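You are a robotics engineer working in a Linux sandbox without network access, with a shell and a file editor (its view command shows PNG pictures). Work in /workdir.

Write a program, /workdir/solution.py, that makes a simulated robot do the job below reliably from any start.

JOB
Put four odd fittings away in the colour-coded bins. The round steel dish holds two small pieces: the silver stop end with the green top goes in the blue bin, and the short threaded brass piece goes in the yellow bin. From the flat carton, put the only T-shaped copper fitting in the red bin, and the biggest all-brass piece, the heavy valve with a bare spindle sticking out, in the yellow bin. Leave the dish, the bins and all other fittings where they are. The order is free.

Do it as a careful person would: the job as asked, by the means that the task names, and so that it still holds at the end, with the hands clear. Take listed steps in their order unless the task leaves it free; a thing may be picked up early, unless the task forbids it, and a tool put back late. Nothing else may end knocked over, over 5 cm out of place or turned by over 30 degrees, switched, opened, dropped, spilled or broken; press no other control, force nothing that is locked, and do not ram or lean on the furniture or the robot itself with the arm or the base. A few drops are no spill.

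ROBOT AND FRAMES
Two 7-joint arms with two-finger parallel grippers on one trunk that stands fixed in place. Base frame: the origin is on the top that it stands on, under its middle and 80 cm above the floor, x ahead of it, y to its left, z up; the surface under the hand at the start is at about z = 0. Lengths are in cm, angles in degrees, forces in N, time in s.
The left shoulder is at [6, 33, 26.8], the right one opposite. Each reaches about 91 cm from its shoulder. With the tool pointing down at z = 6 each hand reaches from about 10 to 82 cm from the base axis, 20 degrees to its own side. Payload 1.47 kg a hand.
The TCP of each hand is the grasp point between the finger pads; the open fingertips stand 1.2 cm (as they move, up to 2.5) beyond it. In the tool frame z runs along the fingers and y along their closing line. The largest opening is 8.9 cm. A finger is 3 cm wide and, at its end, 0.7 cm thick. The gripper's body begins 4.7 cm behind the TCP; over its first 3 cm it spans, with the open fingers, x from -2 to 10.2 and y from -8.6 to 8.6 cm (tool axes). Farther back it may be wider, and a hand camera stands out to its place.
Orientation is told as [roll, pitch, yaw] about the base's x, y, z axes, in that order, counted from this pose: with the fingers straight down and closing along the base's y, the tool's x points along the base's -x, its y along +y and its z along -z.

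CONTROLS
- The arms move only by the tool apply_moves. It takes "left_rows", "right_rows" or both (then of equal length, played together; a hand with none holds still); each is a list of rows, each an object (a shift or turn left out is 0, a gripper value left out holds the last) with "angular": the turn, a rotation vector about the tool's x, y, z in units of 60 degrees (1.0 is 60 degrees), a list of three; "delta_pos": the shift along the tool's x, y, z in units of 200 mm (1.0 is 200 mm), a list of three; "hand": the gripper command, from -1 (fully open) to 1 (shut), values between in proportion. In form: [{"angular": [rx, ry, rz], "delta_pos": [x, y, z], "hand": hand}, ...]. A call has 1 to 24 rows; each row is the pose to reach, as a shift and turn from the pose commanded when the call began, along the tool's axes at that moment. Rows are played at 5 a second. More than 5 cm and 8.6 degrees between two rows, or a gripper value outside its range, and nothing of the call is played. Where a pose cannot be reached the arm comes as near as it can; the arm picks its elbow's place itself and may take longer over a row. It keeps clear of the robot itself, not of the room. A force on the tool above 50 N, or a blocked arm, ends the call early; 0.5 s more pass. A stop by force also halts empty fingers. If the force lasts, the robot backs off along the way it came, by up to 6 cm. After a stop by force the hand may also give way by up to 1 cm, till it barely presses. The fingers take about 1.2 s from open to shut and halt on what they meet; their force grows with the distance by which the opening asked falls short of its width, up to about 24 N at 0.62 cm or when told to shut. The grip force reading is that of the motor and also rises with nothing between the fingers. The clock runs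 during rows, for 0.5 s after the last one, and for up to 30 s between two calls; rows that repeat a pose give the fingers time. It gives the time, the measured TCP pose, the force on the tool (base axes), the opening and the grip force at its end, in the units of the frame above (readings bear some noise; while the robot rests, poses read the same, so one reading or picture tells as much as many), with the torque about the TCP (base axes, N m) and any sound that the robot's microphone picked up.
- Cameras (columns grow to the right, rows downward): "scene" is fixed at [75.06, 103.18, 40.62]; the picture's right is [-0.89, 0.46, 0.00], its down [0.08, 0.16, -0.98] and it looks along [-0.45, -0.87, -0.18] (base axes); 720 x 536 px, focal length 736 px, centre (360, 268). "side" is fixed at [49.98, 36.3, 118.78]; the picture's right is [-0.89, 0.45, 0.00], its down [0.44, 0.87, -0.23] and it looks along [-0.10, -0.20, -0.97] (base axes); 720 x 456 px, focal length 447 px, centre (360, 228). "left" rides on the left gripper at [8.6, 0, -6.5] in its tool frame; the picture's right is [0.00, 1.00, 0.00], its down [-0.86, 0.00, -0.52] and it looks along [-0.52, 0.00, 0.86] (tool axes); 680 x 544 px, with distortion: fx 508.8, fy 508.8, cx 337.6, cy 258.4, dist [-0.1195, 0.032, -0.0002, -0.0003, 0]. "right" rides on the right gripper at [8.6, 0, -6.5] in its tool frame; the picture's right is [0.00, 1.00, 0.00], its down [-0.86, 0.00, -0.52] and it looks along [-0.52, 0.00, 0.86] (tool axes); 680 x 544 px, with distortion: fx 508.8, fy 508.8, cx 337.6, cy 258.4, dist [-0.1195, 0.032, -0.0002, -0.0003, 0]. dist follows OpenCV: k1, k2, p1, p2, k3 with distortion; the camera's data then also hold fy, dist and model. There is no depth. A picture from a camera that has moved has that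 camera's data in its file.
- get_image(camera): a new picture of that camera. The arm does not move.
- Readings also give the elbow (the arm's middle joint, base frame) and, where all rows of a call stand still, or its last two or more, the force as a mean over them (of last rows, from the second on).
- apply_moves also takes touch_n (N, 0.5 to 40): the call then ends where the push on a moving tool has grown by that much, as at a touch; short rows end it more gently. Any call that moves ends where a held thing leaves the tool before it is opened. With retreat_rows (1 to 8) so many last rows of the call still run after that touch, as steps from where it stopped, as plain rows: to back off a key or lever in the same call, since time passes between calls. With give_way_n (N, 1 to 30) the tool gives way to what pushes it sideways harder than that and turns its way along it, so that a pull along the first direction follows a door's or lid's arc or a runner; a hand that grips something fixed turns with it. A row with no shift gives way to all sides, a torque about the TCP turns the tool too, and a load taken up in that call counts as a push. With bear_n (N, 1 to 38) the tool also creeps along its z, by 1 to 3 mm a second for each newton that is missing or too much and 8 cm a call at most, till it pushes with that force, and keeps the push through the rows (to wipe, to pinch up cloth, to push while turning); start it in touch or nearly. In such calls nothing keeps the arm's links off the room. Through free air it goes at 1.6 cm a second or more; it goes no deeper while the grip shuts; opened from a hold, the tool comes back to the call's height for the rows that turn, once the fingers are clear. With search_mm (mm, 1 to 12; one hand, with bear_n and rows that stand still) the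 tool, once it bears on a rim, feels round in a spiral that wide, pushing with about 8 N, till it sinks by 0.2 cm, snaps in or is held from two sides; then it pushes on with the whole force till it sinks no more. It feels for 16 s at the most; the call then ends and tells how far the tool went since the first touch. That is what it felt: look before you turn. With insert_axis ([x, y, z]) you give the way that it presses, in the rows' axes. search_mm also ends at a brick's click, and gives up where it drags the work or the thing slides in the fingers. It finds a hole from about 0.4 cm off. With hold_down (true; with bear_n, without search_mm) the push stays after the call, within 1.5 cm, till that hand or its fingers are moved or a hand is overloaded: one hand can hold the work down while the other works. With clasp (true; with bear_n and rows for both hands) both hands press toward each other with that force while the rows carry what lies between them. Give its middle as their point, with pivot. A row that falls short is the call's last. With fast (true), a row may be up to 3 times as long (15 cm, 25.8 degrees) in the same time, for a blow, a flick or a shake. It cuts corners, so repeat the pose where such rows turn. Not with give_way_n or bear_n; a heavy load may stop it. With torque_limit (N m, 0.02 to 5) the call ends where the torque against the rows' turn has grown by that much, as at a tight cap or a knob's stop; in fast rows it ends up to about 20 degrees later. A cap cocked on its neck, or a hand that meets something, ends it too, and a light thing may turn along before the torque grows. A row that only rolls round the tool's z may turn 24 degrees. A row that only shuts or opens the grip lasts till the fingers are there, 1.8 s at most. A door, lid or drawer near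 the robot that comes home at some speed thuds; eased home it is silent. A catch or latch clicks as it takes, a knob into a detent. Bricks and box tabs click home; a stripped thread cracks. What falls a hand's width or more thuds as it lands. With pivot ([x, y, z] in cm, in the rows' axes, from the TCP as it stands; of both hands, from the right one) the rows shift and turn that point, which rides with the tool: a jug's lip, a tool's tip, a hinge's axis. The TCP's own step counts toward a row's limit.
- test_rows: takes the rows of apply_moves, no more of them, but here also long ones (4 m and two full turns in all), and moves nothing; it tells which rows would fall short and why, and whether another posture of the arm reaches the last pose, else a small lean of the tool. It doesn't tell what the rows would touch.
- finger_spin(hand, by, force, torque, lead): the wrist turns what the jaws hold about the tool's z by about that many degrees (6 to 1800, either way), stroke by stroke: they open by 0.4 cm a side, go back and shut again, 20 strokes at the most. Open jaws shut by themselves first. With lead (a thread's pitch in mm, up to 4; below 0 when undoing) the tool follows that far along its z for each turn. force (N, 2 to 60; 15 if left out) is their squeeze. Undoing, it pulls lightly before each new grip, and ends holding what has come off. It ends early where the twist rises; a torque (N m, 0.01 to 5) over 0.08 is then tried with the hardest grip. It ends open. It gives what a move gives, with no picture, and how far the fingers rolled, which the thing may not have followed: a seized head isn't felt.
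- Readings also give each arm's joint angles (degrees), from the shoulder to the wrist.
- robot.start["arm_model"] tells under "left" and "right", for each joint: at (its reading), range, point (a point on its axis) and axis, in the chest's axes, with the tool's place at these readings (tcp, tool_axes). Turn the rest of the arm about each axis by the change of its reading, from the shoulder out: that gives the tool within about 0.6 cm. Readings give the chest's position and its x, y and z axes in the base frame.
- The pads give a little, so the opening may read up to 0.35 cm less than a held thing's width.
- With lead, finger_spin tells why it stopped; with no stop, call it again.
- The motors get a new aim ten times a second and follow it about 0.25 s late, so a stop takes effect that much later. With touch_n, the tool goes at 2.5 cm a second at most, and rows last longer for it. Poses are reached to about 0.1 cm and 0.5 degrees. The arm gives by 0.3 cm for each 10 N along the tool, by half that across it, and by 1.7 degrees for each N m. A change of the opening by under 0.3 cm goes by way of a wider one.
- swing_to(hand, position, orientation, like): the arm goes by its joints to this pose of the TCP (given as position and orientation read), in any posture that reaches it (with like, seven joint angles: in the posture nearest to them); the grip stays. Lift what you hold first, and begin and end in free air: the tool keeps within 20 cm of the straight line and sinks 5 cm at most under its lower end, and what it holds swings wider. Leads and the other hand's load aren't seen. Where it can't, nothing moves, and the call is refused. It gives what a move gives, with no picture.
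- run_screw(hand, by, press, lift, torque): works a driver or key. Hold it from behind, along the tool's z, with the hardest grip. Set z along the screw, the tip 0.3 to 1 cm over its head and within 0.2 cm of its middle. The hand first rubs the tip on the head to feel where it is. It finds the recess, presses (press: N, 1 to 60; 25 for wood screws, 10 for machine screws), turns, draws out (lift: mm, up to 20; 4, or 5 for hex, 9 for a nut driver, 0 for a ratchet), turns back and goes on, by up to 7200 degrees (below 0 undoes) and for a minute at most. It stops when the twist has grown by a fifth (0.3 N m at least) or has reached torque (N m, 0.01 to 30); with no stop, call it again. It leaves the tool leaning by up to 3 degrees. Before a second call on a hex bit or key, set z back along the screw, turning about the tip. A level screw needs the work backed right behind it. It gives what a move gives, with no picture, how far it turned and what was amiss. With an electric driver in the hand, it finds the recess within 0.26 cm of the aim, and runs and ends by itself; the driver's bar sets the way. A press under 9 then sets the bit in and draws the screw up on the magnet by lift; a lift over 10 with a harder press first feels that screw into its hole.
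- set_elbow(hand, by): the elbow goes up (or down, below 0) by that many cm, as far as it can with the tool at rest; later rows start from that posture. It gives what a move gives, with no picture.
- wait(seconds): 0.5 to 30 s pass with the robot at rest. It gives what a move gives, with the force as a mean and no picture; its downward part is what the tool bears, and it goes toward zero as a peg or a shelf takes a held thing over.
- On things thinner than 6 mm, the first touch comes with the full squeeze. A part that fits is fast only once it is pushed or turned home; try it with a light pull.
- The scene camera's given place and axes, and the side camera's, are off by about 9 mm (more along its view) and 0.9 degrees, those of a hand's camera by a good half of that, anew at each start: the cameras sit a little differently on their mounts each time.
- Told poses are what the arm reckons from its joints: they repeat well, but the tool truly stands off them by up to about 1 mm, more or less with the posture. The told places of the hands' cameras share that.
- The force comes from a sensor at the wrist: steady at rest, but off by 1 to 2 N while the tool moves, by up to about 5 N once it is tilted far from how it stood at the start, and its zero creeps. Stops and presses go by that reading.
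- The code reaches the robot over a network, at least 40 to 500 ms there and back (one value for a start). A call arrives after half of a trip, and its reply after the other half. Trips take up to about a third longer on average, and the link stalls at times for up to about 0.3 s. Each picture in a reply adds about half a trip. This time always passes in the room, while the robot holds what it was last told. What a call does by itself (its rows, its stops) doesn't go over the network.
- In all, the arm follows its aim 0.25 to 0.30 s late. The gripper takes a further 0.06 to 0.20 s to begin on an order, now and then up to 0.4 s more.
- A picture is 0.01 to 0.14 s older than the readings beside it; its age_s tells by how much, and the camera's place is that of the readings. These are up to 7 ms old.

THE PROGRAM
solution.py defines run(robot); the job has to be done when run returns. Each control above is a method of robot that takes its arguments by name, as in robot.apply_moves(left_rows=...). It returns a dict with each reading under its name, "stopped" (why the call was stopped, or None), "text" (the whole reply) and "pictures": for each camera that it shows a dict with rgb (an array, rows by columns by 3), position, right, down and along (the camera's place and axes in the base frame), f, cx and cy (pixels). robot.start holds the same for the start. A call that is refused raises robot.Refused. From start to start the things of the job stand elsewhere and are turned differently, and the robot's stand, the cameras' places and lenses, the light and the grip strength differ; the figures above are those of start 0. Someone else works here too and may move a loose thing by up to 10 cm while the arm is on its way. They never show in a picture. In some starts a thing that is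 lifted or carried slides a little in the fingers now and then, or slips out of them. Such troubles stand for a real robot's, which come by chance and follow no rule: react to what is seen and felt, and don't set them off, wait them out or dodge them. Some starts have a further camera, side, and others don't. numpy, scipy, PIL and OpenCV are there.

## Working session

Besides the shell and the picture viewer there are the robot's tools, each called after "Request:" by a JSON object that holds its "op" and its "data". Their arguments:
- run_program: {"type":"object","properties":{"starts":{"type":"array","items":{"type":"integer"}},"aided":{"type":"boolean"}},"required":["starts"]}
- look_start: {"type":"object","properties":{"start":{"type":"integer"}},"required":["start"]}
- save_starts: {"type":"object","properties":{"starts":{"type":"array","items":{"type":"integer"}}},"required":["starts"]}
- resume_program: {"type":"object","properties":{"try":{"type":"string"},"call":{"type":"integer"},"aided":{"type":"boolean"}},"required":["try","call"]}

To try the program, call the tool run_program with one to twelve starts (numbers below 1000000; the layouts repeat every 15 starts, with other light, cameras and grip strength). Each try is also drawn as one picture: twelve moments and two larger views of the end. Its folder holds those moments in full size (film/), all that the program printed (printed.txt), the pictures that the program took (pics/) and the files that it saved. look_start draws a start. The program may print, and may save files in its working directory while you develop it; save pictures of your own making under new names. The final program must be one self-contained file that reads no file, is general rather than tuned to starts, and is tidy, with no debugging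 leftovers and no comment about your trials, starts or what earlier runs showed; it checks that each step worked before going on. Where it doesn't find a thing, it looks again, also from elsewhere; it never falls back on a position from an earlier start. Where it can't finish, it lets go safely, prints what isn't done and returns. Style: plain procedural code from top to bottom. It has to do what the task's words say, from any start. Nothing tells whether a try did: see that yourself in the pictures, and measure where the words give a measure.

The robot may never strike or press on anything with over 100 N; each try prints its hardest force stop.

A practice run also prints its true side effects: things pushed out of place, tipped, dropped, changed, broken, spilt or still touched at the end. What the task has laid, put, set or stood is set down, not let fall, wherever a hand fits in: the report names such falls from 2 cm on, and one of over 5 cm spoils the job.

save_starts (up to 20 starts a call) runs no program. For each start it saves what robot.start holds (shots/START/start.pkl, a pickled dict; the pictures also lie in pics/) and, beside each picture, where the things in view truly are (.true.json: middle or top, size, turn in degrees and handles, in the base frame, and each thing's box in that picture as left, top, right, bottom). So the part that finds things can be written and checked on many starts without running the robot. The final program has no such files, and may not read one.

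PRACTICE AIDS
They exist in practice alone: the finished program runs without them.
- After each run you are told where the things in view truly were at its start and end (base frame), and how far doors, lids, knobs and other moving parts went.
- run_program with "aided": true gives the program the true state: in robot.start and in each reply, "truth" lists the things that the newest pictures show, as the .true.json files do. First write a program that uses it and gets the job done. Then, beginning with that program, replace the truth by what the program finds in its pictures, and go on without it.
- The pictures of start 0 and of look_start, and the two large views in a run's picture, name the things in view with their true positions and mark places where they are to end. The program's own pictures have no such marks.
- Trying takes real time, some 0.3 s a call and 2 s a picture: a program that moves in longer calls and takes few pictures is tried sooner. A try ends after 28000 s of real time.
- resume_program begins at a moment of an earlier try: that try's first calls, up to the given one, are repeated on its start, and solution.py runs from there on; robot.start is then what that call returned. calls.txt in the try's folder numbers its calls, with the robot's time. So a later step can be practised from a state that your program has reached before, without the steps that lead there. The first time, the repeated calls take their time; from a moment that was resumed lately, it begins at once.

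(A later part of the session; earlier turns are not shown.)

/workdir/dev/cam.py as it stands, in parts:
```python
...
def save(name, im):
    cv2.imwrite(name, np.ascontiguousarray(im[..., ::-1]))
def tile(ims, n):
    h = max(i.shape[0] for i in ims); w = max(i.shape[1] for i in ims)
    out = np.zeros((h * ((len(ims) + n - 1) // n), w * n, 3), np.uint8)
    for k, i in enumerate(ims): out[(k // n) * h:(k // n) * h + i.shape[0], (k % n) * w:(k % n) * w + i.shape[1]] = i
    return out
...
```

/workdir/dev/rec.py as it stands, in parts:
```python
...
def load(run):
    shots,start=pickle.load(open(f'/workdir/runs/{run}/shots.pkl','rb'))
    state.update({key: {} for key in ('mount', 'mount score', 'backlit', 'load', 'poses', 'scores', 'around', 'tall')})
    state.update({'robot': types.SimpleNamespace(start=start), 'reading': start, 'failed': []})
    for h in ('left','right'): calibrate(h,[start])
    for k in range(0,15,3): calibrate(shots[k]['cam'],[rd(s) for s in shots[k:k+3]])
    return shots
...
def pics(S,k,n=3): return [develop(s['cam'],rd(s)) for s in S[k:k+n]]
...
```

Request:
{"op": "run_program", "data": {"starts": [31,32,33], "aided": true}}

```text
start 31: the program ran to its end; ended at 552 s after 315 calls; force stops 0; side effects: none; picture: runs/012_start31/film.png
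truly, at the start (base frame, cm): press stop end middle [9.5, 16.8, 3.1], turned -90.0 degrees; parts bin middle [51.3, 59.5, 6.3], turned 91.0 degrees; brass nipple middle [9.5, 11.5, 2.5], turned -90.0 degrees; parts bin middle [35.0, 34.5, 6.3], turned -90.0 degrees; copper tee middle [59.6, -14.6, 6.3], turned 84.0 degrees; parts bin middle [35.0, 18.0, 6.3], turned -90.0 degrees; gate valve middle [51.1, -3.0, 6.5], turned 96.0 degrees; pump plunger middle [55.5, 40.0, 15.7], slid to -0.0 (shut 0.0, open 4.0); test clamp middle [56.0, 23.0, 22.5], slid to 0.01 (shut 0.0, open 4.3); large press adaptor middle [44.5, -4.8, 6.3], turned 4.0 degrees; green-collared reducing tee middle [37.2, -3.4, 5.7], turned 99.0 degrees; medium compression nut middle [44.7, -7.2, 6.3], turned 4.0 degrees; large compression nut middle [48.7, -4.9, 6.7], turned 96.0 degrees; gauge needle middle [60.7, 31.7, 11.4], turned to -0.0 degrees (shut 0.0, open 275.0); union nut middle [53.7, -4.3, 7.2], turned to -2.5 degrees (shut 0.0, open 360.0); valve spindle middle [50.6, 1.2, 5.4], turned to 0.0 degrees (shut 0.0, open 1440.0)
truly, at the end (base frame, cm): press stop end middle [9.5, 16.8, 3.1], turned -90.0 degrees; parts bin middle [51.3, 59.5, 6.3], turned 91.0 degrees; brass nipple middle [32.1, 38.4, 1.5], turned 0.0 degrees; parts bin middle [35.0, 34.5, 6.3], turned -90.0 degrees; copper tee middle [34.5, 19.1, 2.2], turned 0.0 degrees; parts bin middle [35.0, 18.0, 6.3], turned -90.0 degrees; gate valve middle [34.3, 32.0, 2.4], turned 88.0 degrees; press tee middle [37.5, -31.2, 5.9], turned 106.0 degrees; narrow-branch press tee middle [38.5, -25.0, 5.7], turned 80.0 degrees; press tee middle [28.5, -30.9, 5.9], turned 89.0 degrees; long press adaptor middle [34.9, -40.3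, 5.7], turned 3.0 degrees; press adaptor middle [37.3, -40.4, 5.7], turned 6.0 degrees; pump plunger middle [55.5, 40.0, 15.7], slid to -0.0 (shut 0.0, open 4.0); press adaptor middle [32.5, -40.4, 5.7], turned -2.0 degrees; press adaptor middle [40.1, -40.7, 5.7], turned 7.0 degrees; small compression nut middle [35.0, -42.9, 5.9], turned 3.0 degrees
truly, parts that move: pump plunger slides from 0 (shut) to 40 (open) mm: -0 at the start, -0 to -0 on the way, -0 at the end; test clamp slides from 0 (shut) to 43 (open) mm: 0.1 at the start, 0.1 to 0.1 on the way, 0.1 at the end; gauge needle turns from 0 (shut) to 275 (open) degrees: -0 at the start, -0 to -0 on the way, -0 at the end; union nut turns from 0 (shut) to 360 (open) degrees: -2.5 at the start, -13.2 to -2.5 on the way, -13.2 at the end; valve spindle turns from 0 (shut) to 1440 (open) degrees: 0 at the start, 0 to 0 on the way, 0 at the end; bleed tap turns from 0 (shut) to 90 (open) degrees: 0 at the start, 0 to 0 on the way, 0 at the end; side nut turns from 0 (shut) to 360 (open) degrees: -0 at the start, -0 to -0 on the way, 0 at the end
The threaded piece is in the yellow bin.
The stop end does not show where it was; looking again.
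The fingers did not close on the stop end.
The fingers did not close on the stop end.
The fingers did not close on the stop end.
The fingers did not close on the stop end.
Not done: the stop end is not in the blue bin.
The brass valve is in the yellow bin.
The copper tee is in the red bin.

start 32: the program ran to its end; ended at 443 s after 235 calls; force stops 0; side effects: none; picture: runs/012_start32/film.png
truly, at the start (base frame, cm): press stop end middle [9.5, 16.8, 3.1], turned -90.0 degrees; parts bin middle [48.4, 52.9, 6.3], turned -96.0 degrees; brass nipple middle [9.5, 11.5, 2.5], turned -90.0 degrees; parts bin middle [35.0, 34.5, 6.3], turned -90.0 degrees; copper tee middle [59.6, -14.6, 6.3], turned 84.0 degrees; parts bin middle [35.0, 18.0, 6.3], turned -90.0 degrees; gate valve middle [51.1, -3.0, 6.5], turned 96.0 degrees; test clamp middle [56.0, 23.0, 22.5], slid to 0.01 (shut 0.0, open 4.3); pump plunger middle [55.5, 40.0, 15.7], slid to -0.0 (shut 0.0, open 4.0); large press adaptor middle [44.5, -4.8, 6.3], turned 4.0 degrees; green-collared reducing tee middle [37.2, -3.4, 5.7], turned 99.0 degrees; medium compression nut middle [44.7, -7.2, 6.3], turned 4.0 degrees; large compression nut middle [48.7, -4.9, 6.7], turned 96.0 degrees; union nut middle [53.7, -4.3, 7.2], turned to -2.5 degrees (shut 0.0, open 360.0); green-collared press tee middle [29.8, -9.0, 5.7], turned 94.0 degrees; valve spindle middle [50.6, 1.2, 5.4], turned to 0.0 degrees (shut 0.0, open 1440.0)
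truly, at the end (base frame, cm): press stop end middle [43.0, 49.3, 2.1], turned 40.0 degrees; parts bin middle [48.4, 52.9, 6.3], turned -96.0 degrees; brass nipple middle [32.1, 38.2, 1.5], turned 0.0 degrees; parts bin middle [35.0, 34.5, 6.3], turned -90.0 degrees; copper tee middle [31.4, 17.5, 2.2], turned -12.0 degrees; parts bin middle [35.0, 18.0, 6.3], turned -90.0 degrees; gate valve middle [35.4, 32.3, 2.4], turned 88.0 degrees; press tee middle [37.5, -31.2, 5.9], turned 106.0 degrees; narrow-branch press tee middle [38.5, -25.0, 5.7], turned 80.0 degrees; press tee middle [28.5, -30.9, 5.9], turned 89.0 degrees; long press adaptor middle [34.9, -40.3, 5.7], turned 3.0 degrees; press adaptor middle [37.3, -40.4, 5.7], turned 6.0 degrees; press adaptor middle [32.5, -40.4, 5.7], turned -2.0 degrees; pump plunger middle [55.5, 40.0, 15.7], slid to -0.0 (shut 0.0, open 4.0); press adaptor middle [40.1, -40.7, 5.7], turned 7.0 degrees; small compression nut middle [35.0, -42.9, 5.9], turned 3.0 degrees
truly, parts that move: test clamp slides from 0 (shut) to 43 (open) mm: 0.1 at the start, 0.1 to 0.1 on the way, 0.1 at the end; pump plunger slides from 0 (shut) to 40 (open) mm: -0 at the start, -0 to -0 on the way, -0 at the end; union nut turns from 0 (shut) to 360 (open) degrees: -2.5 at the start, -13.3 to -2.5 on the way, -13.3 at the end; valve spindle turns from 0 (shut) to 1440 (open) degrees: 0 at the start, 0 to 0 on the way, 0 at the end; gauge needle turns from 0 (shut) to 275 (open) degrees: -0 at the start, -0 to -0 on the way, -0 at the end; bleed tap turns from 0 (shut) to 90 (open) degrees: 0 at the start, 0 to 0 on the way, 0 at the end; side nut turns from 0 (shut) to 360 (open) degrees: -0 at the start, -0 to -0 on the way, -0 at the end
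The threaded piece is in the yellow bin.
The stop end is in the blue bin.
The brass valve is in the yellow bin.
The red bin does not show where it was; looking again.
The copper tee is in the red bin.

start 33: the program ran to its end; ended at 697 s after 341 calls; force stops 0; side effects: none; picture: runs/012_start33/film.png
truly, at the start (base frame, cm): press stop end middle [9.5, 16.8, 3.1], turned -90.0 degrees; parts bin middle [57.5, 55.8, 6.3], turned -104.0 degrees; brass nipple middle [9.5, 11.5, 2.5], turned -90.0 degrees; parts bin middle [35.0, 34.5, 6.3], turned -90.0 degrees; copper tee middle [59.6, -14.6, 6.3], turned 84.0 degrees; parts bin middle [35.0, 18.0, 6.3], turned -90.0 degrees; gate valve middle [51.1, -3.0, 6.5], turned 96.0 degrees; pump plunger middle [55.5, 40.0, 15.7], slid to -0.0 (shut 0.0, open 4.0); test clamp middle [56.0, 23.0, 22.5], slid to 0.01 (shut 0.0, open 4.3); gauge needle middle [60.7, 31.7, 11.4], turned to -0.0 degrees (shut 0.0, open 275.0); bleed tap middle [55.0, 33.0, 5.0], turned to 0.0 degrees (shut 0.0, open 90.0); large press adaptor middle [44.5, -4.8, 6.3], turned 4.0 degrees; green-collared reducing tee middle [37.2, -3.4, 5.7], turned 99.0 degrees; medium compression nut middle [44.7, -7.2, 6.3], turned 4.0 degrees; large compression nut middle [48.7, -4.9, 6.7], turned 96.0 degrees; union nut middle [53.7, -4.3, 7.2], turned to -2.5 degrees (shut 0.0, open 360.0)
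truly, at the end (base frame, cm): press stop end middle [9.5, 16.8, 3.1], turned -90.0 degrees; parts bin middle [57.5, 55.8, 6.3], turned -104.0 degrees; brass nipple middle [32.1, 38.5, 1.5], turned 0.0 degrees; parts bin middle [35.0, 34.5, 6.3], turned -90.0 degrees; copper tee middle [32.1, 18.5, 2.2], turned 13.0 degrees; parts bin middle [35.0, 18.0, 6.3], turned -90.0 degrees; gate valve middle [35.3, 32.5, 2.4], turned 90.0 degrees; press tee middle [37.5, -31.2, 5.9], turned 106.0 degrees; narrow-branch press tee middle [38.5, -25.0, 5.7], turned 80.0 degrees; press tee middle [28.5, -30.9, 5.9], turned 89.0 degrees; long press adaptor middle [34.9, -40.3, 5.7], turned 3.0 degrees; press adaptor middle [37.3, -40.4, 5.7], turned 6.0 degrees; press adaptor middle [32.5, -40.4, 5.7], turned -2.0 degrees; pump plunger middle [55.5, 40.0, 15.7], slid to -0.0 (shut 0.0, open 4.0); press adaptor middle [40.1, -40.7, 5.7], turned 7.0 degrees; small compression nut middle [35.0, -42.9, 5.9], turned 3.0 degrees
truly, parts that move: pump plunger slides from 0 (shut) to 40 (open) mm: -0 at the start, -0 to -0 on the way, -0 at the end; test clamp slides from 0 (shut) to 43 (open) mm: 0.1 at the start, 0.1 to 0.1 on the way, 0.1 at the end; gauge needle turns from 0 (shut) to 275 (open) degrees: -0 at the start, -0 to -0 on the way, -0 at the end; bleed tap turns from 0 (shut) to 90 (open) degrees: 0 at the start, 0 to 0 on the way, 0 at the end; union nut turns from 0 (shut) to 360 (open) degrees: -2.5 at the start, -13.1 to -2.5 on the way, -13.1 at the end; valve spindle turns from 0 (shut) to 1440 (open) degrees: 0 at the start, 0 to 0 on the way, 0 at the end; side nut turns from 0 (shut) to 360 (open) degrees: -0 at the start, -0 to -0 on the way, 0 at the end
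The threaded piece is in the yellow bin.
The stop end does not show where it was; looking again.
The stop end does not show where it was; looking again.
The fingers did not close on the stop end.
The fingers did not close on the stop end.
The fingers did not close on the stop end.
The fingers did not close on the stop end.
Not done: the stop end is not in the blue bin.
The brass valve is in the yellow bin.
The copper tee is in the red bin.
```

```bash
cd /workdir; awk '/find threaded piece True/{n++} n>=2' runs/012_start31/log.txt | grep -v "take_picture\|calibrate" | head -90 | cut -c1-230
```

```text
 158.2 cpu  81 find threaded piece True 0.37 [32.01, 38.38, 1.22] [92.0, 0.0, -180.0] n=3461
 163.5 cpu  81 move True  left [33.4, 38.9, 38.0, 0.0, 19.9, -149.9] w=8.88 gf=0.2 F=[0.8, 0.6, -0.4] J=[-3, -54, -1, 139, -10, 77, 27] 
 165.1 cpu  81 swing True left [42.3, 54.3, 38.0, -0.1, 19.9, -88.7] w=8.88 gf=0.0 F=[0.9, -0.4, 0.0] J=[-37, -18, 14, 114, -14, 77, 70] 
 167.3 cpu  81 move True  left [51.1, 59.5, 25.1, 0.0, 20.1, -88.8] w=8.88 gf=0.1 F=[1.1, -0.5, 0.3] J=[-38, 4, 14, 112, -23, 58, 79] 
 168.3 cpu  81 set_opening 8.9 -> 8.88 
 169.8 cpu  81 move True  left [52.6, 56.9, 25.0, 0.0, 20.1, -88.9] w=8.88 gf=0.0 F=[1.1, -0.2, 0.1] J=[-35, 5, 16, 111, -24, 60, 83] 
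 171.4 cpu  81 move True  left [49.6, 56.8, 24.9, 0.1, 20.1, -88.4] w=8.88 gf=0.1 F=[1.0, -0.1, 0.0] J=[-36, -1, 15, 117, -22, 58, 81] 
 171.4 cpu  85 recognise blue 0.48 [51.32, 59.39, -0.0] [-0.0, -0.0, -179.0] rival 0.31
 171.4 cpu  85 find blue True 0.48 [51.32, 59.39, -0.0] [-0.0, -0.0, -179.0] n=6832
 177.3 cpu  85 move True  left [42.9, 53.2, 38.0, 0.2, 20.1, -88.3] w=8.88 gf=0.0 F=[1.3, -0.5, 0.1] J=[-34, -18, 13, 113, -15, 77, 73] 
 180.0 cpu  85 swing True left [9.3, 5.2, 38.0, 0.0, 19.9, -120.0] w=8.88 gf=0.0 F=[1.3, 0.2, -0.4] J=[52, -28, 30, 113, 0, 106, 136] 
 182.3 cpu  85 move True  left [8.4, 12.6, 17.5, 0.0, 20.1, -120.0] w=8.88 gf=0.1 F=[1.0, -0.4, -0.2] J=[58, -42, 32, 156, 8, 78, 137] 
 183.4 cpu  85 set_opening 8.9 -> 8.88 
 184.8 cpu  85 move True  left [8.4, 9.5, 17.5, -0.1, 20.1, -120.1] w=8.88 gf=0.1 F=[1.1, 0.3, 0.0] J=[56, -34, 34, 151, 7, 75, 140] 
 186.2 cpu  85 move True  left [5.9, 11.1, 17.5, 0.0, 20.1, -120.1] w=8.88 gf=0.0 F=[1.2, 0.3, -0.1] J=[60, -39, 35, 153, 10, 78, 142] 
 186.2 cpu  88 recognise dish 0.71 [9.46, 13.95, -0.0] [0.0, -0.0, -30.0] rival 0.00
 186.2 cpu  96 recognise stop end 0.57 [9.46, 16.77, 1.46] [-179.0, 1.0, -30.0] rival 0.52
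 186.2 cpu  96 find stop end True 0.57 [9.46, 16.77, 1.46] [-179.0, 1.0, -30.0] n=3831
 186.2 cpu  98 plans stop end
        1.84 grasp [9.0, 16.5, 3.0, 0.0, 20.0, -150.2] open 3.0 put [54.2, 63.2, 3.6, 0.0, 20.0, -89.0]
        1.84 grasp [9.1, 16.4, 3.0, 0.0, 20.0, -135.2] open 3.0 put [54.2, 63.2, 3.6, 0.0, 20.0, -89.0]
        1.79 grasp [9.3, 16.3, 3.0, 0.0, 20.0, -105.2] open 3.5 put [54.2, 63.2, 3.6, 0.0, 20.0, -89.0]
 199.9 cpu  98 set_opening 3.0 -> 2.96 
 202.5 cpu  98 move True  left [9.0, 16.6, 9.0, -0.2, 20.3, -150.3] w=2.96 gf=0.0 F=[1.0, 0.7, -0.3] J=[74, -50, 33, 177, 9, 60, 119] 
 202.5 cpu  98 is_still_there stop end False 0.30/0.57 [9.45, 16.75, 1.53] [176.0, 2.0, -30.0]
 204.5 cpu  98 move True  left [7.8, 16.0, 17.5, 0.3, 19.8, -149.7] w=2.96 gf=0.2 F=[1.2, 0.6, 0.0] J=[74, -59, 28, 166, 6, 80, 116] 
 206.5 cpu  98 set_opening 8.9 -> 8.88 
 207.9 cpu  98 move True  left [6.4, 13.5, 17.5, 0.1, 19.9, -150.2] w=8.88 gf=0.0 F=[0.9, 0.4, -0.5] J=[73, -51, 30, 162, 6, 76, 119] 
 209.3 cpu  98 move True  left [4.9, 16.0, 17.5, -0.2, 20.0, -149.9] w=8.88 gf=0.1 F=[0.9, 0.6, -0.5] J=[77, -57, 31, 164, 9, 81, 120] 
 209.3 cpu 100 recognise dish 0.73 [9.46, 14.0, -0.0] [-0.0, -0.0, -60.0] rival 0.00
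 209.3 cpu 100 recognise stop end 0.58 [9.46, 16.78, 1.56] [179.0, 1.0, -30.0] rival 0.00
 209.3 cpu 100 find stop end True 0.58 [9.46, 16.78, 1.56] [179.0, 1.0, -30.0] n=3401
 209.3 cpu 103 plans stop end
        1.28 grasp [9.0, 16.5, 3.1, 0.0, 20.0, -150.2] open 3.0 put [54.2, 63.2, 3.6, 0.0, 20.0, -89.0]
        1.08 grasp [9.3, 16.2, 3.1, 0.0, 20.0, -105.2] open 3.0 put [54.2, 63.2, 3.6, 0.0, 20.0, -89.0]
        0.93 grasp [9.9, 16.5, 3.1, 0.0, 20.0, -390.2] open 3.0 put [54.2, 63.2, 3.6, 0.0, 20.0, -89.0]
 215.9 cpu 103 set_opening 3.0 -> 3.0 
 217.8 cpu 103 move True  left [8.9, 16.6, 9.0, -0.1, 20.1, -150.2] w=3.0 gf=0.1 F=[0.9, 0.2, -0.4] J=[75, -50, 32, 177, 9, 60, 119] 
 221.2 cpu 103 move False {'step': 1, 'touch_n': 5} left [9.0, 16.4, 4.2, 0.0, 20.1, -150.1] w=3.0 gf=0.1 F=[1.7, 0.8, 1.0] J=[80, -33, 24, 180, -4, 44, 132] stopped in row 7 (left hand): the force on the tool changed by as much
 222.2 cpu 103 set_opening 3.0 -> 3.0 
 224.2 cpu 103 move True  left [7.9, 16.2, 17.5, 0.1, 20.1, -150.2] w=3.0 gf=0.0 F=[0.9, 1.0, -0.4] J=[84, -56, 18, 166, -2, 79, 124] 
 226.0 cpu 103 set_opening 8.9 -> 8.88 
 227.4 cpu 103 move True  left [6.4, 13.4, 17.5, -0.2, 19.7, -149.7] w=8.88 gf=0.1 F=[0.9, 0.6, -0.1] J=[82, -47, 21, 162, -1, 75, 126] 
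 228.8 cpu 103 move True  left [4.9, 16.0, 17.5, 0.1, 20.1, -150.2] w=8.88 gf=0.0 F=[1.2, 0.9, -0.3] J=[87, -54, 22, 164, 2, 80, 128] 
 228.8 cpu 105 recognise dish 0.74 [9.45, 13.99, -0.0] [-0.0, -0.0, -60.0] rival 0.00
 228.8 cpu 105 recognise stop end 0.57 [9.47, 16.78, 1.87] [179.0, 0.0, -30.0] rival 0.00
 228.8 cpu 105 find stop end True 0.57 [9.47, 16.78, 1.87] [179.0, 0.0, -30.0] n=3353
 228.8 cpu 107 plans stop end
        1.63 grasp [9.3, 16.3, 3.4, 0.0, 20.0, -105.2] open 3.0 put [54.2, 63.2, 3.6, 0.0, 20.0, -89.0]
        1.48 grasp [9.9, 16.5, 3.4, 0.0, 20.0, -390.2] open 3.0 put [54.2, 63.2, 3.6, 0.0, 20.0, -89.0]
        1.46 grasp [9.8, 16.4, 3.4, 0.0, 20.0, -405.2] open 3.5 put [54.2, 63.2, 3.6, 0.0, 20.0, -89.0]
 235.4 cpu 107 set_opening 3.0 -> 3.04 
 238.4 cpu 107 move True  left [9.2, 16.3, 9.5, -0.1, 20.0, -105.1] w=3.04 gf=0.0 F=[1.3, -0.4, -0.2] J=[66, -36, 23, 169, 7, 64, 154] 
 241.5 cpu 107 move False {'step': 1, 'touch_n': 5} left [9.4, 16.2, 4.2, -0.1, 19.9, -105.1] w=3.04 gf=0.1 F=[1.4, 0.3, 1.6] J=[63, -23, 27, 172, 6, 48, 157] stopped in row 9 (left hand): the force on the tool changed by as much
 242.6 cpu 107 set_opening 3.0 -> 3.04 
 244.9 cpu 108 move True  left [8.4, 15.4, 17.5, 0.2, 20.0, -120.3] w=3.04 gf=0.0 F=[1.2, 0.2, -0.3] J=[70, -47, 22, 160, 4, 80, 142] 
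 247.1 cpu 108 set_opening 8.9 -> 8.88 
 248.4 cpu 108 move True  left [8.4, 12.4, 17.5, 0.1, 20.1, -119.7] w=8.88 gf=0.0 F=[1.6, 0.0, 0.0] J=[68, -38, 24, 156, 3, 77, 144] 
 249.8 cpu 108 move True  left [5.9, 13.9, 17.4, 0.2, 20.0, -120.1] w=8.88 gf=0.1 F=[1.2, 0.1, -0.1] J=[72, -42, 25, 158, 6, 80, 146] 
 249.8 cpu 110 recognise dish 0.73 [9.46, 13.98, -0.0] [-0.0, -0.0, -30.0] rival 0.00
 249.8 cpu 110 recognise stop end 0.59 [9.48, 16.76, 1.76] [179.0, -0.0, -30.0] rival 0.00
 249.8 cpu 110 find stop end True 0.59 [9.48, 16.76, 1.76] [179.0, -0.0, -30.0] n=3513
 249.8 cpu 113 plans stop end
        1.15 grasp [9.9, 16.5, 3.3, 0.0, 20.0, -390.1] open 4.0 put [54.2, 63.2, 3.6, 0.0, 20.0, -89.0]
        0.96 grasp [10.0, 16.6, 3.3, 0.0, 20.0, -375.1] open 3.0 put [54.2, 63.2, 3.6, 0.0, 20.0, -89.0]
        0.91 grasp [9.9, 16.4, 3.3, 0.0, 20.0, -405.1] open 3.5 put [54.2, 63.2, 3.6, 0.0, 20.0, -89.0]
 256.7 cpu 113 set_opening 4.0 -> 4.0 
 259.2 cpu 113 move True  left [5.8, 5.0, 38.1, -0.1, 19.9, -120.2] w=4.0 gf=0.0 F=[1.4, 0.2, -0.2] J=[65, -24, 24, 112, -1, 107, 146] 
 265.5 cpu 113 swing True left [12.5, 5.8, 37.9, 0.1, 20.0, -390.3] w=4.0 gf=0.0 F=[0.7, -0.9, 1.0] J=[78, -25, -9, 115, 9, 105, -139] 
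 265.5 cpu 113 reachable NO left [54.2, 63.2, 3.6, 0.0, 20.0, -89.0]
 267.1 cpu 113 set_opening 3.0 -> 3.0 
 267.1 cpu 113 reachable NO left [54.2, 63.2, 3.6, 0.0, 20.0, -89.0]
 268.4 cpu 113 swing True left [12.6, 5.8, 38.0, 0.0, 19.9, -375.3] w=3.0 gf=0.0 F=[0.2, -0.7, 0.4] J=[90, -30, -20, 118, 8, 101, -120] 
 268.4 cpu 113 reachable NO left [54.2, 63.2, 3.6, 0.0, 20.0, -89.0]
 269.7 cpu 113 set_opening 3.5 -> 3.52 
 269.7 cpu 113 reachable NO left [54.2, 63.2, 3.6, 0.0, 20.0, -89.0]
 271.1 cpu 113 swing True left [12.3, 5.8, 38.0, 0.2, 20.0, -405.1] w=3.52 gf=0.0 F=[1.0, -0.8, 0.6] J=[98, -24, -21, 112, 2, 107, -146] 
 271.1 cpu 113 reachable NO left [54.2, 63.2, 3.6, 0.0, 20.0, -89.0]
 272.5 cpu 113 set_opening 4.0 -> 4.0 
 272.5 cpu 113 reachable NO left [55.2, 63.5, 3.5, 0.0, 13.0, -89.0]
 273.7 cpu 113 swing True left [12.2, 5.8, 38.0, 0.1, 12.7, -390.1] w=4.0 gf=0.0 F=[0.4, -0.8, 0.3] J=[91, -30, -15, 118, 2, 100, -131] 
 273.7 cpu 113 reachable NO left [55.2, 63.5, 3.5, 0.0, 13.0, -89.0]
 274.9 cpu 113 set_opening 4.0 -> 4.0 
 274.9 cpu 113 reachable NO left [55.2, 63.5, 3.5, 0.0, 13.0, -89.0]
 276.1 cpu 113 swing True left [12.2, 5.7, 38.0, 0.0, 13.0, -405.2] w=4.0 gf=0.1 F=[0.6, -0.8, 0.4] J=[95, -29, -16, 116, 0, 102, -144] 
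 276.1 cpu 113 reachable NO left [55.2, 63.5, 3.5, 0.0, 13.0, -89.0]
 276.1 cpu 115 plans stop end
        -11.37 grasp [9.9, 16.5, 3.3, 0.0, 20.0, -30.1] open 4.0 put [49.3, 62.9, 3.6, 0.0, 20.0, -89.0]
        -11.38 grasp [9.6, 16.2, 3.3, 0.0, 20.0, -75.2] open 4.0 put [49.3, 62.9, 3.6, 0.0, 20.0, -89.0]
        -11.40 grasp [9.7, 16.3, 3.3, 0.0, 20.0, -60.2] open 4.0 put [49.3, 62.9, 3.6, 0.0, 20.0, -89.0]
```

```bash
cd /workdir; for s in 31 32 33; do echo == $s; grep -h "recognise\|still\|lower\|truth\|False\|NO" runs/012_start$s/log.txt | grep -v "recognise dish\|recognise \(red\|blue\|yellow\) 0\.[01]" | awk 'NR>4' | cut -c1-150 | grep -v "stop end\|NO left .5[45]" ; done
```

```text
== 31
  46.2 cpu  52 recognise blue 0.48 [51.24, 59.35, 0.0] [-0.0, 0.0, -179.0] rival 0.25
  62.5 cpu  58 recognise red 0.52 [35.09, 17.97, -0.0] [-0.0, -0.0, 0.0] rival 0.29
  84.3 cpu  66 recognise yellow 0.46 [35.0, 34.35, -0.0] [0.0, -0.0, -0.0] rival 0.28
  98.5 cpu  75 recognise threaded piece 0.41 [9.44, 11.45, 2.41] [92.0, 0.0, 90.0] rival 0.32
 119.0 cpu  78 is_still_there threaded piece True 0.44/0.41 [9.43, 11.48, 2.42] [92.0, 0.0, 89.0]
      truth brass nipple ([32.0, 38.5, 16.8], 0.0, 90)
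 133.7 cpu  78 is_still_there yellow True 0.44/0.46 [35.03, 34.32, -0.0] [0.0, -0.0, 0.0]
 142.2 cpu  78 move False {'step': 0.3, 'touch_n': 3} left [32.0, 37.8, 3.4, 0.0, 19.9, -90.2] w=2.52 gf=28.3 F=[0.9, -0.4, 0.7] J=[73, -46, -79, 164,
 142.2 cpu  78 lower -0.20
      truth brass nipple ([32.1, 38.4, 1.5], 0.0, 90)
 158.2 cpu  81 recognise threaded piece 0.37 [32.01, 38.38, 1.22] [92.0, 0.0, -180.0] rival 0.00
 171.4 cpu  85 recognise blue 0.48 [51.32, 59.39, -0.0] [-0.0, -0.0, -179.0] rival 0.31
 221.2 cpu 103 move False {'step': 1, 'touch_n': 5} left [9.0, 16.4, 4.2, 0.0, 20.1, -150.1] w=3.0 gf=0.1 F=[1.7, 0.8, 1.0] J=[80, -33, 24, 180, -4, 4
 241.5 cpu 107 move False {'step': 1, 'touch_n': 5} left [9.4, 16.2, 4.2, -0.1, 19.9, -105.1] w=3.04 gf=0.1 F=[1.4, 0.3, 1.6] J=[63, -23, 27, 172, 6, 
 287.4 cpu 115 reachable NO right [49.3, 62.9, 3.6, 0.0, 20.0, -89.0]
 288.6 cpu 115 reachable NO right [49.3, 62.9, 3.6, 0.0, 20.0, -89.0]
 290.6 cpu 115 reachable NO right [49.3, 62.9, 3.6, 0.0, 20.0, -89.0]
 291.8 cpu 115 reachable NO right [49.3, 62.9, 3.6, 0.0, 20.0, -89.0]
 293.1 cpu 115 reachable NO right [49.3, 62.9, 3.6, 0.0, 20.0, -89.0]
 294.4 cpu 115 reachable NO right [49.3, 62.9, 3.6, 0.0, 20.0, -89.0]
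 295.7 cpu 115 reachable NO right [49.3, 62.9, 3.6, 0.0, 20.0, -89.0]
 298.8 cpu 115 reachable NO right [49.3, 62.9, 3.6, 0.0, 20.0, -89.0]
 343.4 cpu 120 move False {'step': 1, 'touch_n': 5} left [9.4, 16.1, 4.2, -0.2, 19.5, -105.2] w=3.52 gf=0.0 F=[0.8, -0.3, 1.8] J=[53, -26, 39, 172, 14
 363.4 cpu 125 move False {'step': 1, 'touch_n': 5} left [9.0, 16.3, 4.2, 0.0, 20.0, -135.0] w=2.96 gf=0.0 F=[1.3, 0.6, 1.3] J=[69, -30, 33, 176, 4, 4
 384.5 cpu 131 recognise yellow 0.43 [34.98, 34.36, -0.0] [0.0, -0.0, -0.0] rival 0.34
 399.9 cpu 136 recognise brass valve 0.35 [51.14, -4.59, 6.95] [-6.0, 15.0, 96.0] rival 0.00
 416.6 cpu 138 is_still_there brass valve True 0.38/0.35 [51.17, -4.53, 6.88] [-6.0, 14.0, 96.0]
      truth gate valve ([34.2, 32.3, 20.1], 91.0, 96)
 434.2 cpu 138 is_still_there yellow True 0.40/0.43 [35.01, 34.62, -0.0] [0.0, -0.0, -0.0]
 443.8 cpu 138 move False {'step': 0.3, 'touch_n': 3} left [34.1, 31.0, 3.8, -0.2, 19.8, -270.2] w=6.56 gf=27.9 F=[-0.2, 0.4, 0.0] J=[43, -14, -53, 16
 443.8 cpu 138 lower -0.08
      truth gate valve ([34.3, 32.0, 2.4], 88.0, 95)
 458.5 cpu 143 recognise brass valve 0.36 [34.22, 30.44, 2.72] [-5.0, 13.0, 88.0] rival 0.00
 481.0 cpu 148 recognise red 0.33 [35.18, 18.07, -0.0] [-0.0, -0.0, 0.0] rival 0.23
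 495.2 cpu 152 recognise copper tee 0.41 [59.5, -15.92, 6.17] [-0.0, -1.0, 84.0] rival 0.00
 510.3 cpu 154 is_still_there copper tee True 0.30/0.41 [59.52, -15.98, 6.08] [-1.0, 1.0, 83.0]
      truth copper tee ([34.5, 19.1, 22.2], 0.0, 91)
 524.2 cpu 155 is_still_there red True 0.35/0.33 [35.14, 17.91, -0.0] [0.0, 0.0, 0.0]
 534.6 cpu 155 move False {'step': 0.3, 'touch_n': 3} right [33.2, 22.3, 3.4, 0.2, 26.0, -89.8] w=3.76 gf=28.1 F=[0.6, 0.4, -1.1] J=[36, 38, 26, 115, 
 534.6 cpu 155 lower -0.23
      truth copper tee ([34.5, 19.1, 2.2], 0.0, 90)
 544.9 cpu 158 recognise copper tee 0.52 [33.25, 19.15, 2.01] [-1.0, -1.0, 0.0] rival 0.00
== 32
  66.5 cpu  57 recognise red 0.49 [35.15, 18.0, -0.0] [-0.0, -0.0, 0.0] rival 0.27
  88.6 cpu  66 recognise yellow 0.40 [35.0, 34.37, -0.0] [0.0, -0.0, -0.0] rival 0.35
 103.3 cpu  76 recognise threaded piece 0.38 [9.49, 11.47, 2.33] [91.0, 0.0, 91.0] rival 0.34
 123.8 cpu  78 is_still_there threaded piece True 0.37/0.38 [9.44, 11.51, 2.37] [92.0, 0.0, 92.0]
      truth brass nipple ([32.0, 38.3, 16.9], 0.0, 90)
 137.3 cpu  78 is_still_there yellow True 0.36/0.40 [35.03, 34.33, -0.0] [0.0, -0.0, -0.0]
 145.9 cpu  78 move False {'step': 0.3, 'touch_n': 3} left [32.0, 37.6, 3.3, 0.2, 19.7, -90.0] w=2.52 gf=25.9 F=[0.0, 0.0, 0.2] J=[13, -11, -16, 168, 
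 145.9 cpu  78 lower -0.29
      truth brass nipple ([32.1, 38.2, 1.5], 0.0, 90)
 161.0 cpu  81 recognise threaded piece 0.34 [32.0, 38.13, 1.27] [91.0, 0.0, -180.0] rival 0.00
 174.8 cpu  86 recognise blue 0.44 [48.41, 52.77, -0.0] [0.0, -0.0, -6.0] rival 0.29
 230.2 cpu  98 is_still_there blue True 0.33/0.44 [48.44, 52.96, -0.0] [0.0, -0.0, -6.0]
 238.7 cpu  98 move False {'step': 0.3, 'touch_n': 3} left [43.0, 50.1, 4.3, 0.0, 20.4, -275.8] w=2.23 gf=25.7 F=[0.0, 0.5, 0.2] J=[18, 25, -51, 128, 
 238.7 cpu  98 lower -0.13
 271.7 cpu 111 recognise yellow 0.45 [34.92, 34.6, -0.0] [0.0, -0.0, 0.0] rival 0.32
 285.0 cpu 117 recognise brass valve 0.42 [51.1, -4.56, 6.99] [-6.0, 15.0, 96.0] rival 0.00
 295.2 cpu 119 is_still_there brass valve True 0.35/0.42 [51.14, -4.57, 6.87] [-6.0, 15.0, 96.0]
      truth gate valve ([35.0, 32.4, 30.3], 91.0, 95)
 313.2 cpu 119 is_still_there yellow True 0.45/0.45 [34.88, 34.62, -0.0] [0.0, -0.0, -0.0]
 326.8 cpu 119 move False {'step': 0.3, 'touch_n': 3} left [35.1, 31.3, 3.9, -0.1, 20.0, -269.9] w=6.55 gf=26.0 F=[0.9, 1.3, -0.7] J=[54, -15, -64, 16
 326.8 cpu 119 lower 0.02
      truth gate valve ([35.4, 32.3, 2.4], 88.0, 94)
 340.8 cpu 125 recognise brass valve 0.34 [35.13, 30.64, 2.74] [-3.0, 14.0, 87.0] rival 0.00
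 359.5 cpu 129 recognise red 0.46 [34.91, 17.9, -0.0] [0.0, -0.0, -0.0] rival 0.25
 375.2 cpu 133 recognise copper tee 0.43 [59.41, -15.94, 6.26] [-0.0, -1.0, 84.0] rival 0.00
 388.9 cpu 135 is_still_there copper tee True 0.46/0.43 [59.58, -15.95, 6.1] [-1.0, 2.0, 83.0]
      truth copper tee ([31.5, 17.5, 21.9], -12.0, 95)
 402.5 cpu 135 is_still_there red False 0.29/0.46 [34.96, 17.87, -0.0] [0.0, 0.0, -0.0]
      truth copper tee ([35.9, 16.1, 23.7], 0.0, 97)
      truth copper tee ([37.4, 13.5, 23.8], 0.0, 97)
      truth copper tee ([34.4, 13.6, 23.8], 0.0, 97)
 407.9 cpu 139 recognise red 0.52 [34.92, 17.91, -0.0] [0.0, -0.0, -0.0] rival 0.18
 424.9 cpu 140 move False {'step': 0.3, 'touch_n': 3} right [30.8, 20.9, 4.4, -0.2, 17.9, -102.6] w=3.76 gf=25.9 F=[0.1, 0.3, -0.8] J=[58, 30, 7, 116,
 424.9 cpu 140 lower -0.01
      truth copper tee ([31.4, 17.5, 2.2], -12.0, 90)
 434.6 cpu 143 recognise copper tee 0.53 [30.1, 17.79, 2.15] [-0.0, -3.0, -12.0] rival 0.00
== 33
  65.1 cpu  58 recognise red 0.46 [35.09, 18.23, -0.0] [-0.0, -0.0, 0.0] rival 0.24
  88.5 cpu  67 recognise yellow 0.40 [35.04, 34.7, -0.0] [0.0, -0.0, 0.0] rival 0.24
 104.2 cpu  76 recognise threaded piece 0.37 [9.51, 11.54, 2.2] [91.0, -0.0, 90.0] rival 0.13
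 124.4 cpu  78 is_still_there threaded piece True 0.39/0.37 [9.45, 11.52, 2.26] [91.0, -0.0, 91.0]
      truth brass nipple ([31.9, 38.6, 28.4], 0.0, 90)
 140.9 cpu  78 is_still_there yellow True 0.39/0.40 [35.04, 34.74, -0.0] [0.0, -0.0, -0.0]
 154.3 cpu  78 move False {'step': 0.3, 'touch_n': 3} left [32.1, 37.8, 3.3, 0.1, 19.8, -89.7] w=2.52 gf=25.5 F=[0.1, 0.4, 0.9] J=[28, -12, -32, 167, 
 154.3 cpu  78 lower -0.28
      truth brass nipple ([32.1, 38.5, 1.5], 0.0, 90)
 169.8 cpu  89 recognise threaded piece 0.20 [32.25, 39.78, 1.38] [91.0, 0.0, -178.0] rival 0.18
 192.1 cpu  99 recognise threaded piece 0.26 [9.66, 16.92, 2.34] [1.0, 2.0, -30.0] rival 0.02
 213.8 cpu 110 recognise threaded piece 0.28 [31.89, 38.51, 0.93] [90.0, 0.0, -180.0] rival 0.13
 231.4 cpu 121 recognise threaded piece 0.21 [32.07, 38.5, 1.09] [91.0, -0.0, -180.0] rival 0.19
 249.4 cpu 129 recognise threaded piece 0.14 [25.35, 40.91, 0.95] [92.0, 0.0, 89.0] rival 0.13
 263.5 cpu 138 recognise threaded piece 0.14 [32.13, 39.22, 1.03] [-10.0, -11.0, 61.0] rival 0.13
 283.8 cpu 150 recognise threaded piece 0.25 [32.53, 38.2, 1.26] [100.0, -1.0, 168.0] rival 0.11
 302.2 cpu 158 recognise threaded piece 0.36 [32.21, 38.41, 1.25] [90.0, 0.0, 0.0] rival 0.09
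 321.3 cpu 163 recognise blue 0.38 [57.6, 55.92, -0.0] [0.0, -0.0, -13.0] rival 0.26
 398.1 cpu 185 move False {'step': 1, 'touch_n': 5} left [9.9, 16.4, 4.3, 0.0, 20.2, -389.5] w=2.97 gf=0.1 F=[0.3, 1.1, 1.0] J=[74, -25, -12, 175, 9, 
 427.2 cpu 190 move False {'step': 1, 'touch_n': 5} left [9.1, 16.5, 4.2, 0.0, 20.1, -148.8] w=3.05 gf=0.1 F=[0.5, 0.1, 1.5] J=[78, -33, 25, 180, -2, 
 448.3 cpu 195 move False {'step': 1, 'touch_n': 5} left [9.3, 16.3, 4.3, 0.2, 19.8, -118.9] w=2.97 gf=0.1 F=[0.4, 0.3, 1.8] J=[66, -26, 30, 174, 4, 4
 469.6 cpu 201 move False {'step': 1, 'touch_n': 5} left [9.5, 16.2, 4.2, 0.1, 20.1, -89.1] w=3.47 gf=0.0 F=[0.5, 0.6, 1.2] J=[55, -22, 30, 171, 11, 5
 491.6 cpu 208 recognise yellow 0.41 [35.04, 34.68, -0.0] [0.0, -0.0, 0.0] rival 0.28
 506.4 cpu 226 recognise brass valve 0.30 [51.23, -4.57, 7.01] [-6.0, 15.0, 96.0] rival 0.10
 535.9 cpu 228 is_still_there brass valve True 0.33/0.30 [51.09, -4.69, 6.89] [-6.0, 15.0, 96.0]
      truth gate valve ([35.4, 32.6, 31.5], 91.0, 95)
 554.7 cpu 228 is_still_there yellow True 0.41/0.41 [34.96, 34.42, -0.0] [0.0, -0.0, 0.0]
 568.9 cpu 228 move False {'step': 0.3, 'touch_n': 3} left [35.1, 31.5, 4.0, 0.0, 19.7, -270.2] w=6.55 gf=25.7 F=[-0.2, 0.7, -0.3] J=[51, -14, -62, 16
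 568.9 cpu 228 lower 0.11
      truth gate valve ([35.3, 32.5, 2.4], 90.0, 95)
 584.5 cpu 249 recognise brass valve 0.30 [34.98, 30.8, 2.94] [-5.0, 15.0, 90.0] rival 0.16
 620.3 cpu 253 recognise red 0.42 [35.07, 18.13, -0.0] [-0.0, -0.0, 0.0] rival 0.26
 636.6 cpu 257 recognise copper tee 0.39 [59.54, -15.95, 6.25] [-1.0, -0.0, 84.0] rival 0.00
 650.7 cpu 259 is_still_there copper tee True 0.38/0.39 [59.65, -15.93, 6.06] [-1.0, 3.0, 83.0]
      truth copper tee ([31.9, 18.3, 25.1], 13.0, 95)
 665.6 cpu 259 is_still_there red True 0.50/0.42 [35.05, 17.93, -0.0] [-0.0, -0.0, 0.0]
 677.2 cpu 259 move False {'step': 0.3, 'touch_n': 3} right [30.1, 21.3, 4.1, 0.0, 17.7, -77.9] w=3.75 gf=26.2 F=[0.2, -0.4, -0.8] J=[57, 31, 7, 112, 
 677.2 cpu 259 lower -0.17
      truth copper tee ([32.1, 18.5, 2.2], 13.0, 90)
 688.9 cpu 262 recognise copper tee 0.49 [30.89, 18.23, 2.2] [-0.0, -2.0, 13.0] rival 0.00
```

```bash
cd /workdir/dev; grep -B3 "recognise threaded\|recognise brass\|recognise stop" ../runs/012_start33/log.txt | grep "take_pic\|recognise [tbs]" | cut -c1-120 | paste - - | head -24; cat > t_v2.py <<'E'
from rec import *
S=load('012_start33')
ims=[]
for k in map(int,sys.argv[1:]):
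    ims.append(cv2.resize(pics(S,k,1)[0]['rgb'],None,fx=0.7,fy=0.7,interpolation=cv2.INTER_AREA))
save('v.png',tile(ims,3))
E
python t_v2.py 15 21 24 27 30 42
```

```text
  11.8 cpu  12 recognise blue 0.03 [38.66, -24.01, 0.0] [-0.0, -0.0, -179.0] rival 0.00	  11.8 cpu  43 recognise brass valve 0.31 [51.25, -4.58, 7.19] [-6.0, 16.0, 95.0] rival 0.14
 104.2 cpu  67 take_picture #17	 104.2 cpu  76 recognise threaded piece 0.37 [9.51, 11.54, 2.2] [91.0, -0.0, 90.0] rival 0.13
 169.8 cpu  79 take_picture #23	 169.8 cpu  89 recognise threaded piece 0.20 [32.25, 39.78, 1.38] [91.0, 0.0, -178.0] rival 0.18
 192.1 cpu  90 take_picture #26	 192.1 cpu  99 recognise threaded piece 0.26 [9.66, 16.92, 2.34] [1.0, 2.0, -30.0] rival 0.02
 213.8 cpu  99 take_picture #29	 213.8 cpu 110 recognise threaded piece 0.28 [31.89, 38.51, 0.93] [90.0, 0.0, -180.0] rival 0.13
 231.4 cpu 110 take_picture #32	 231.4 cpu 121 recognise threaded piece 0.21 [32.07, 38.5, 1.09] [91.0, -0.0, -180.0] rival 0.19
 249.4 cpu 121 take_picture #35	 249.4 cpu 129 recognise threaded piece 0.14 [25.35, 40.91, 0.95] [92.0, 0.0, 89.0] rival 0.13
 263.5 cpu 129 take_picture #38	 263.5 cpu 138 recognise threaded piece 0.14 [32.13, 39.22, 1.03] [-10.0, -11.0, 61.0] rival 0.13
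 283.8 cpu 138 take_picture #41	 283.8 cpu 150 recognise threaded piece 0.25 [32.53, 38.2, 1.26] [100.0, -1.0, 168.0] rival 0.11
 302.2 cpu 150 take_picture #44	 302.2 cpu 158 recognise threaded piece 0.36 [32.21, 38.41, 1.25] [90.0, 0.0, 0.0] rival 0.09
 336.7 cpu 163 take_picture #50	 336.7 cpu 173 recognise stop end 0.48 [9.52, 16.89, 1.43] [-180.0, 1.0, -30.0] rival 0.44
 360.9 cpu 175 take_picture #55	 360.9 cpu 178 recognise stop end 0.49 [9.52, 16.81, 0.85] [177.0, -0.0, -30.0] rival 0.00
 376.9 cpu 180 take_picture #60	 376.9 cpu 183 recognise stop end 0.49 [9.5, 16.76, 0.84] [175.0, -1.0, -30.0] rival 0.00
 406.2 cpu 185 take_picture #64	 406.2 cpu 188 recognise stop end 0.49 [9.49, 16.83, 0.9] [-180.0, -4.0, -29.0] rival 0.00
 435.3 cpu 190 take_picture #68	 435.3 cpu 193 recognise stop end 0.49 [9.53, 16.81, 1.3] [177.0, 2.0, -29.0] rival 0.00
 456.5 cpu 195 take_picture #72	 456.5 cpu 198 recognise stop end 0.50 [9.53, 16.82, 1.16] [177.0, -1.0, -29.0] rival 0.00
 478.5 cpu 201 take_picture #76	 478.5 cpu 203 recognise stop end 0.49 [9.51, 16.8, 1.03] [176.0, -0.0, -29.0] rival 0.00
 506.4 cpu 208 take_picture #82	 506.4 cpu 226 recognise brass valve 0.30 [51.23, -4.57, 7.01] [-6.0, 15.0, 96.0] rival 0.10
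 584.5 cpu 228 take_picture #88	 584.5 cpu 249 recognise brass valve 0.30 [34.98, 30.8, 2.94] [-5.0, 15.0, 90.0] rival 0.16
```

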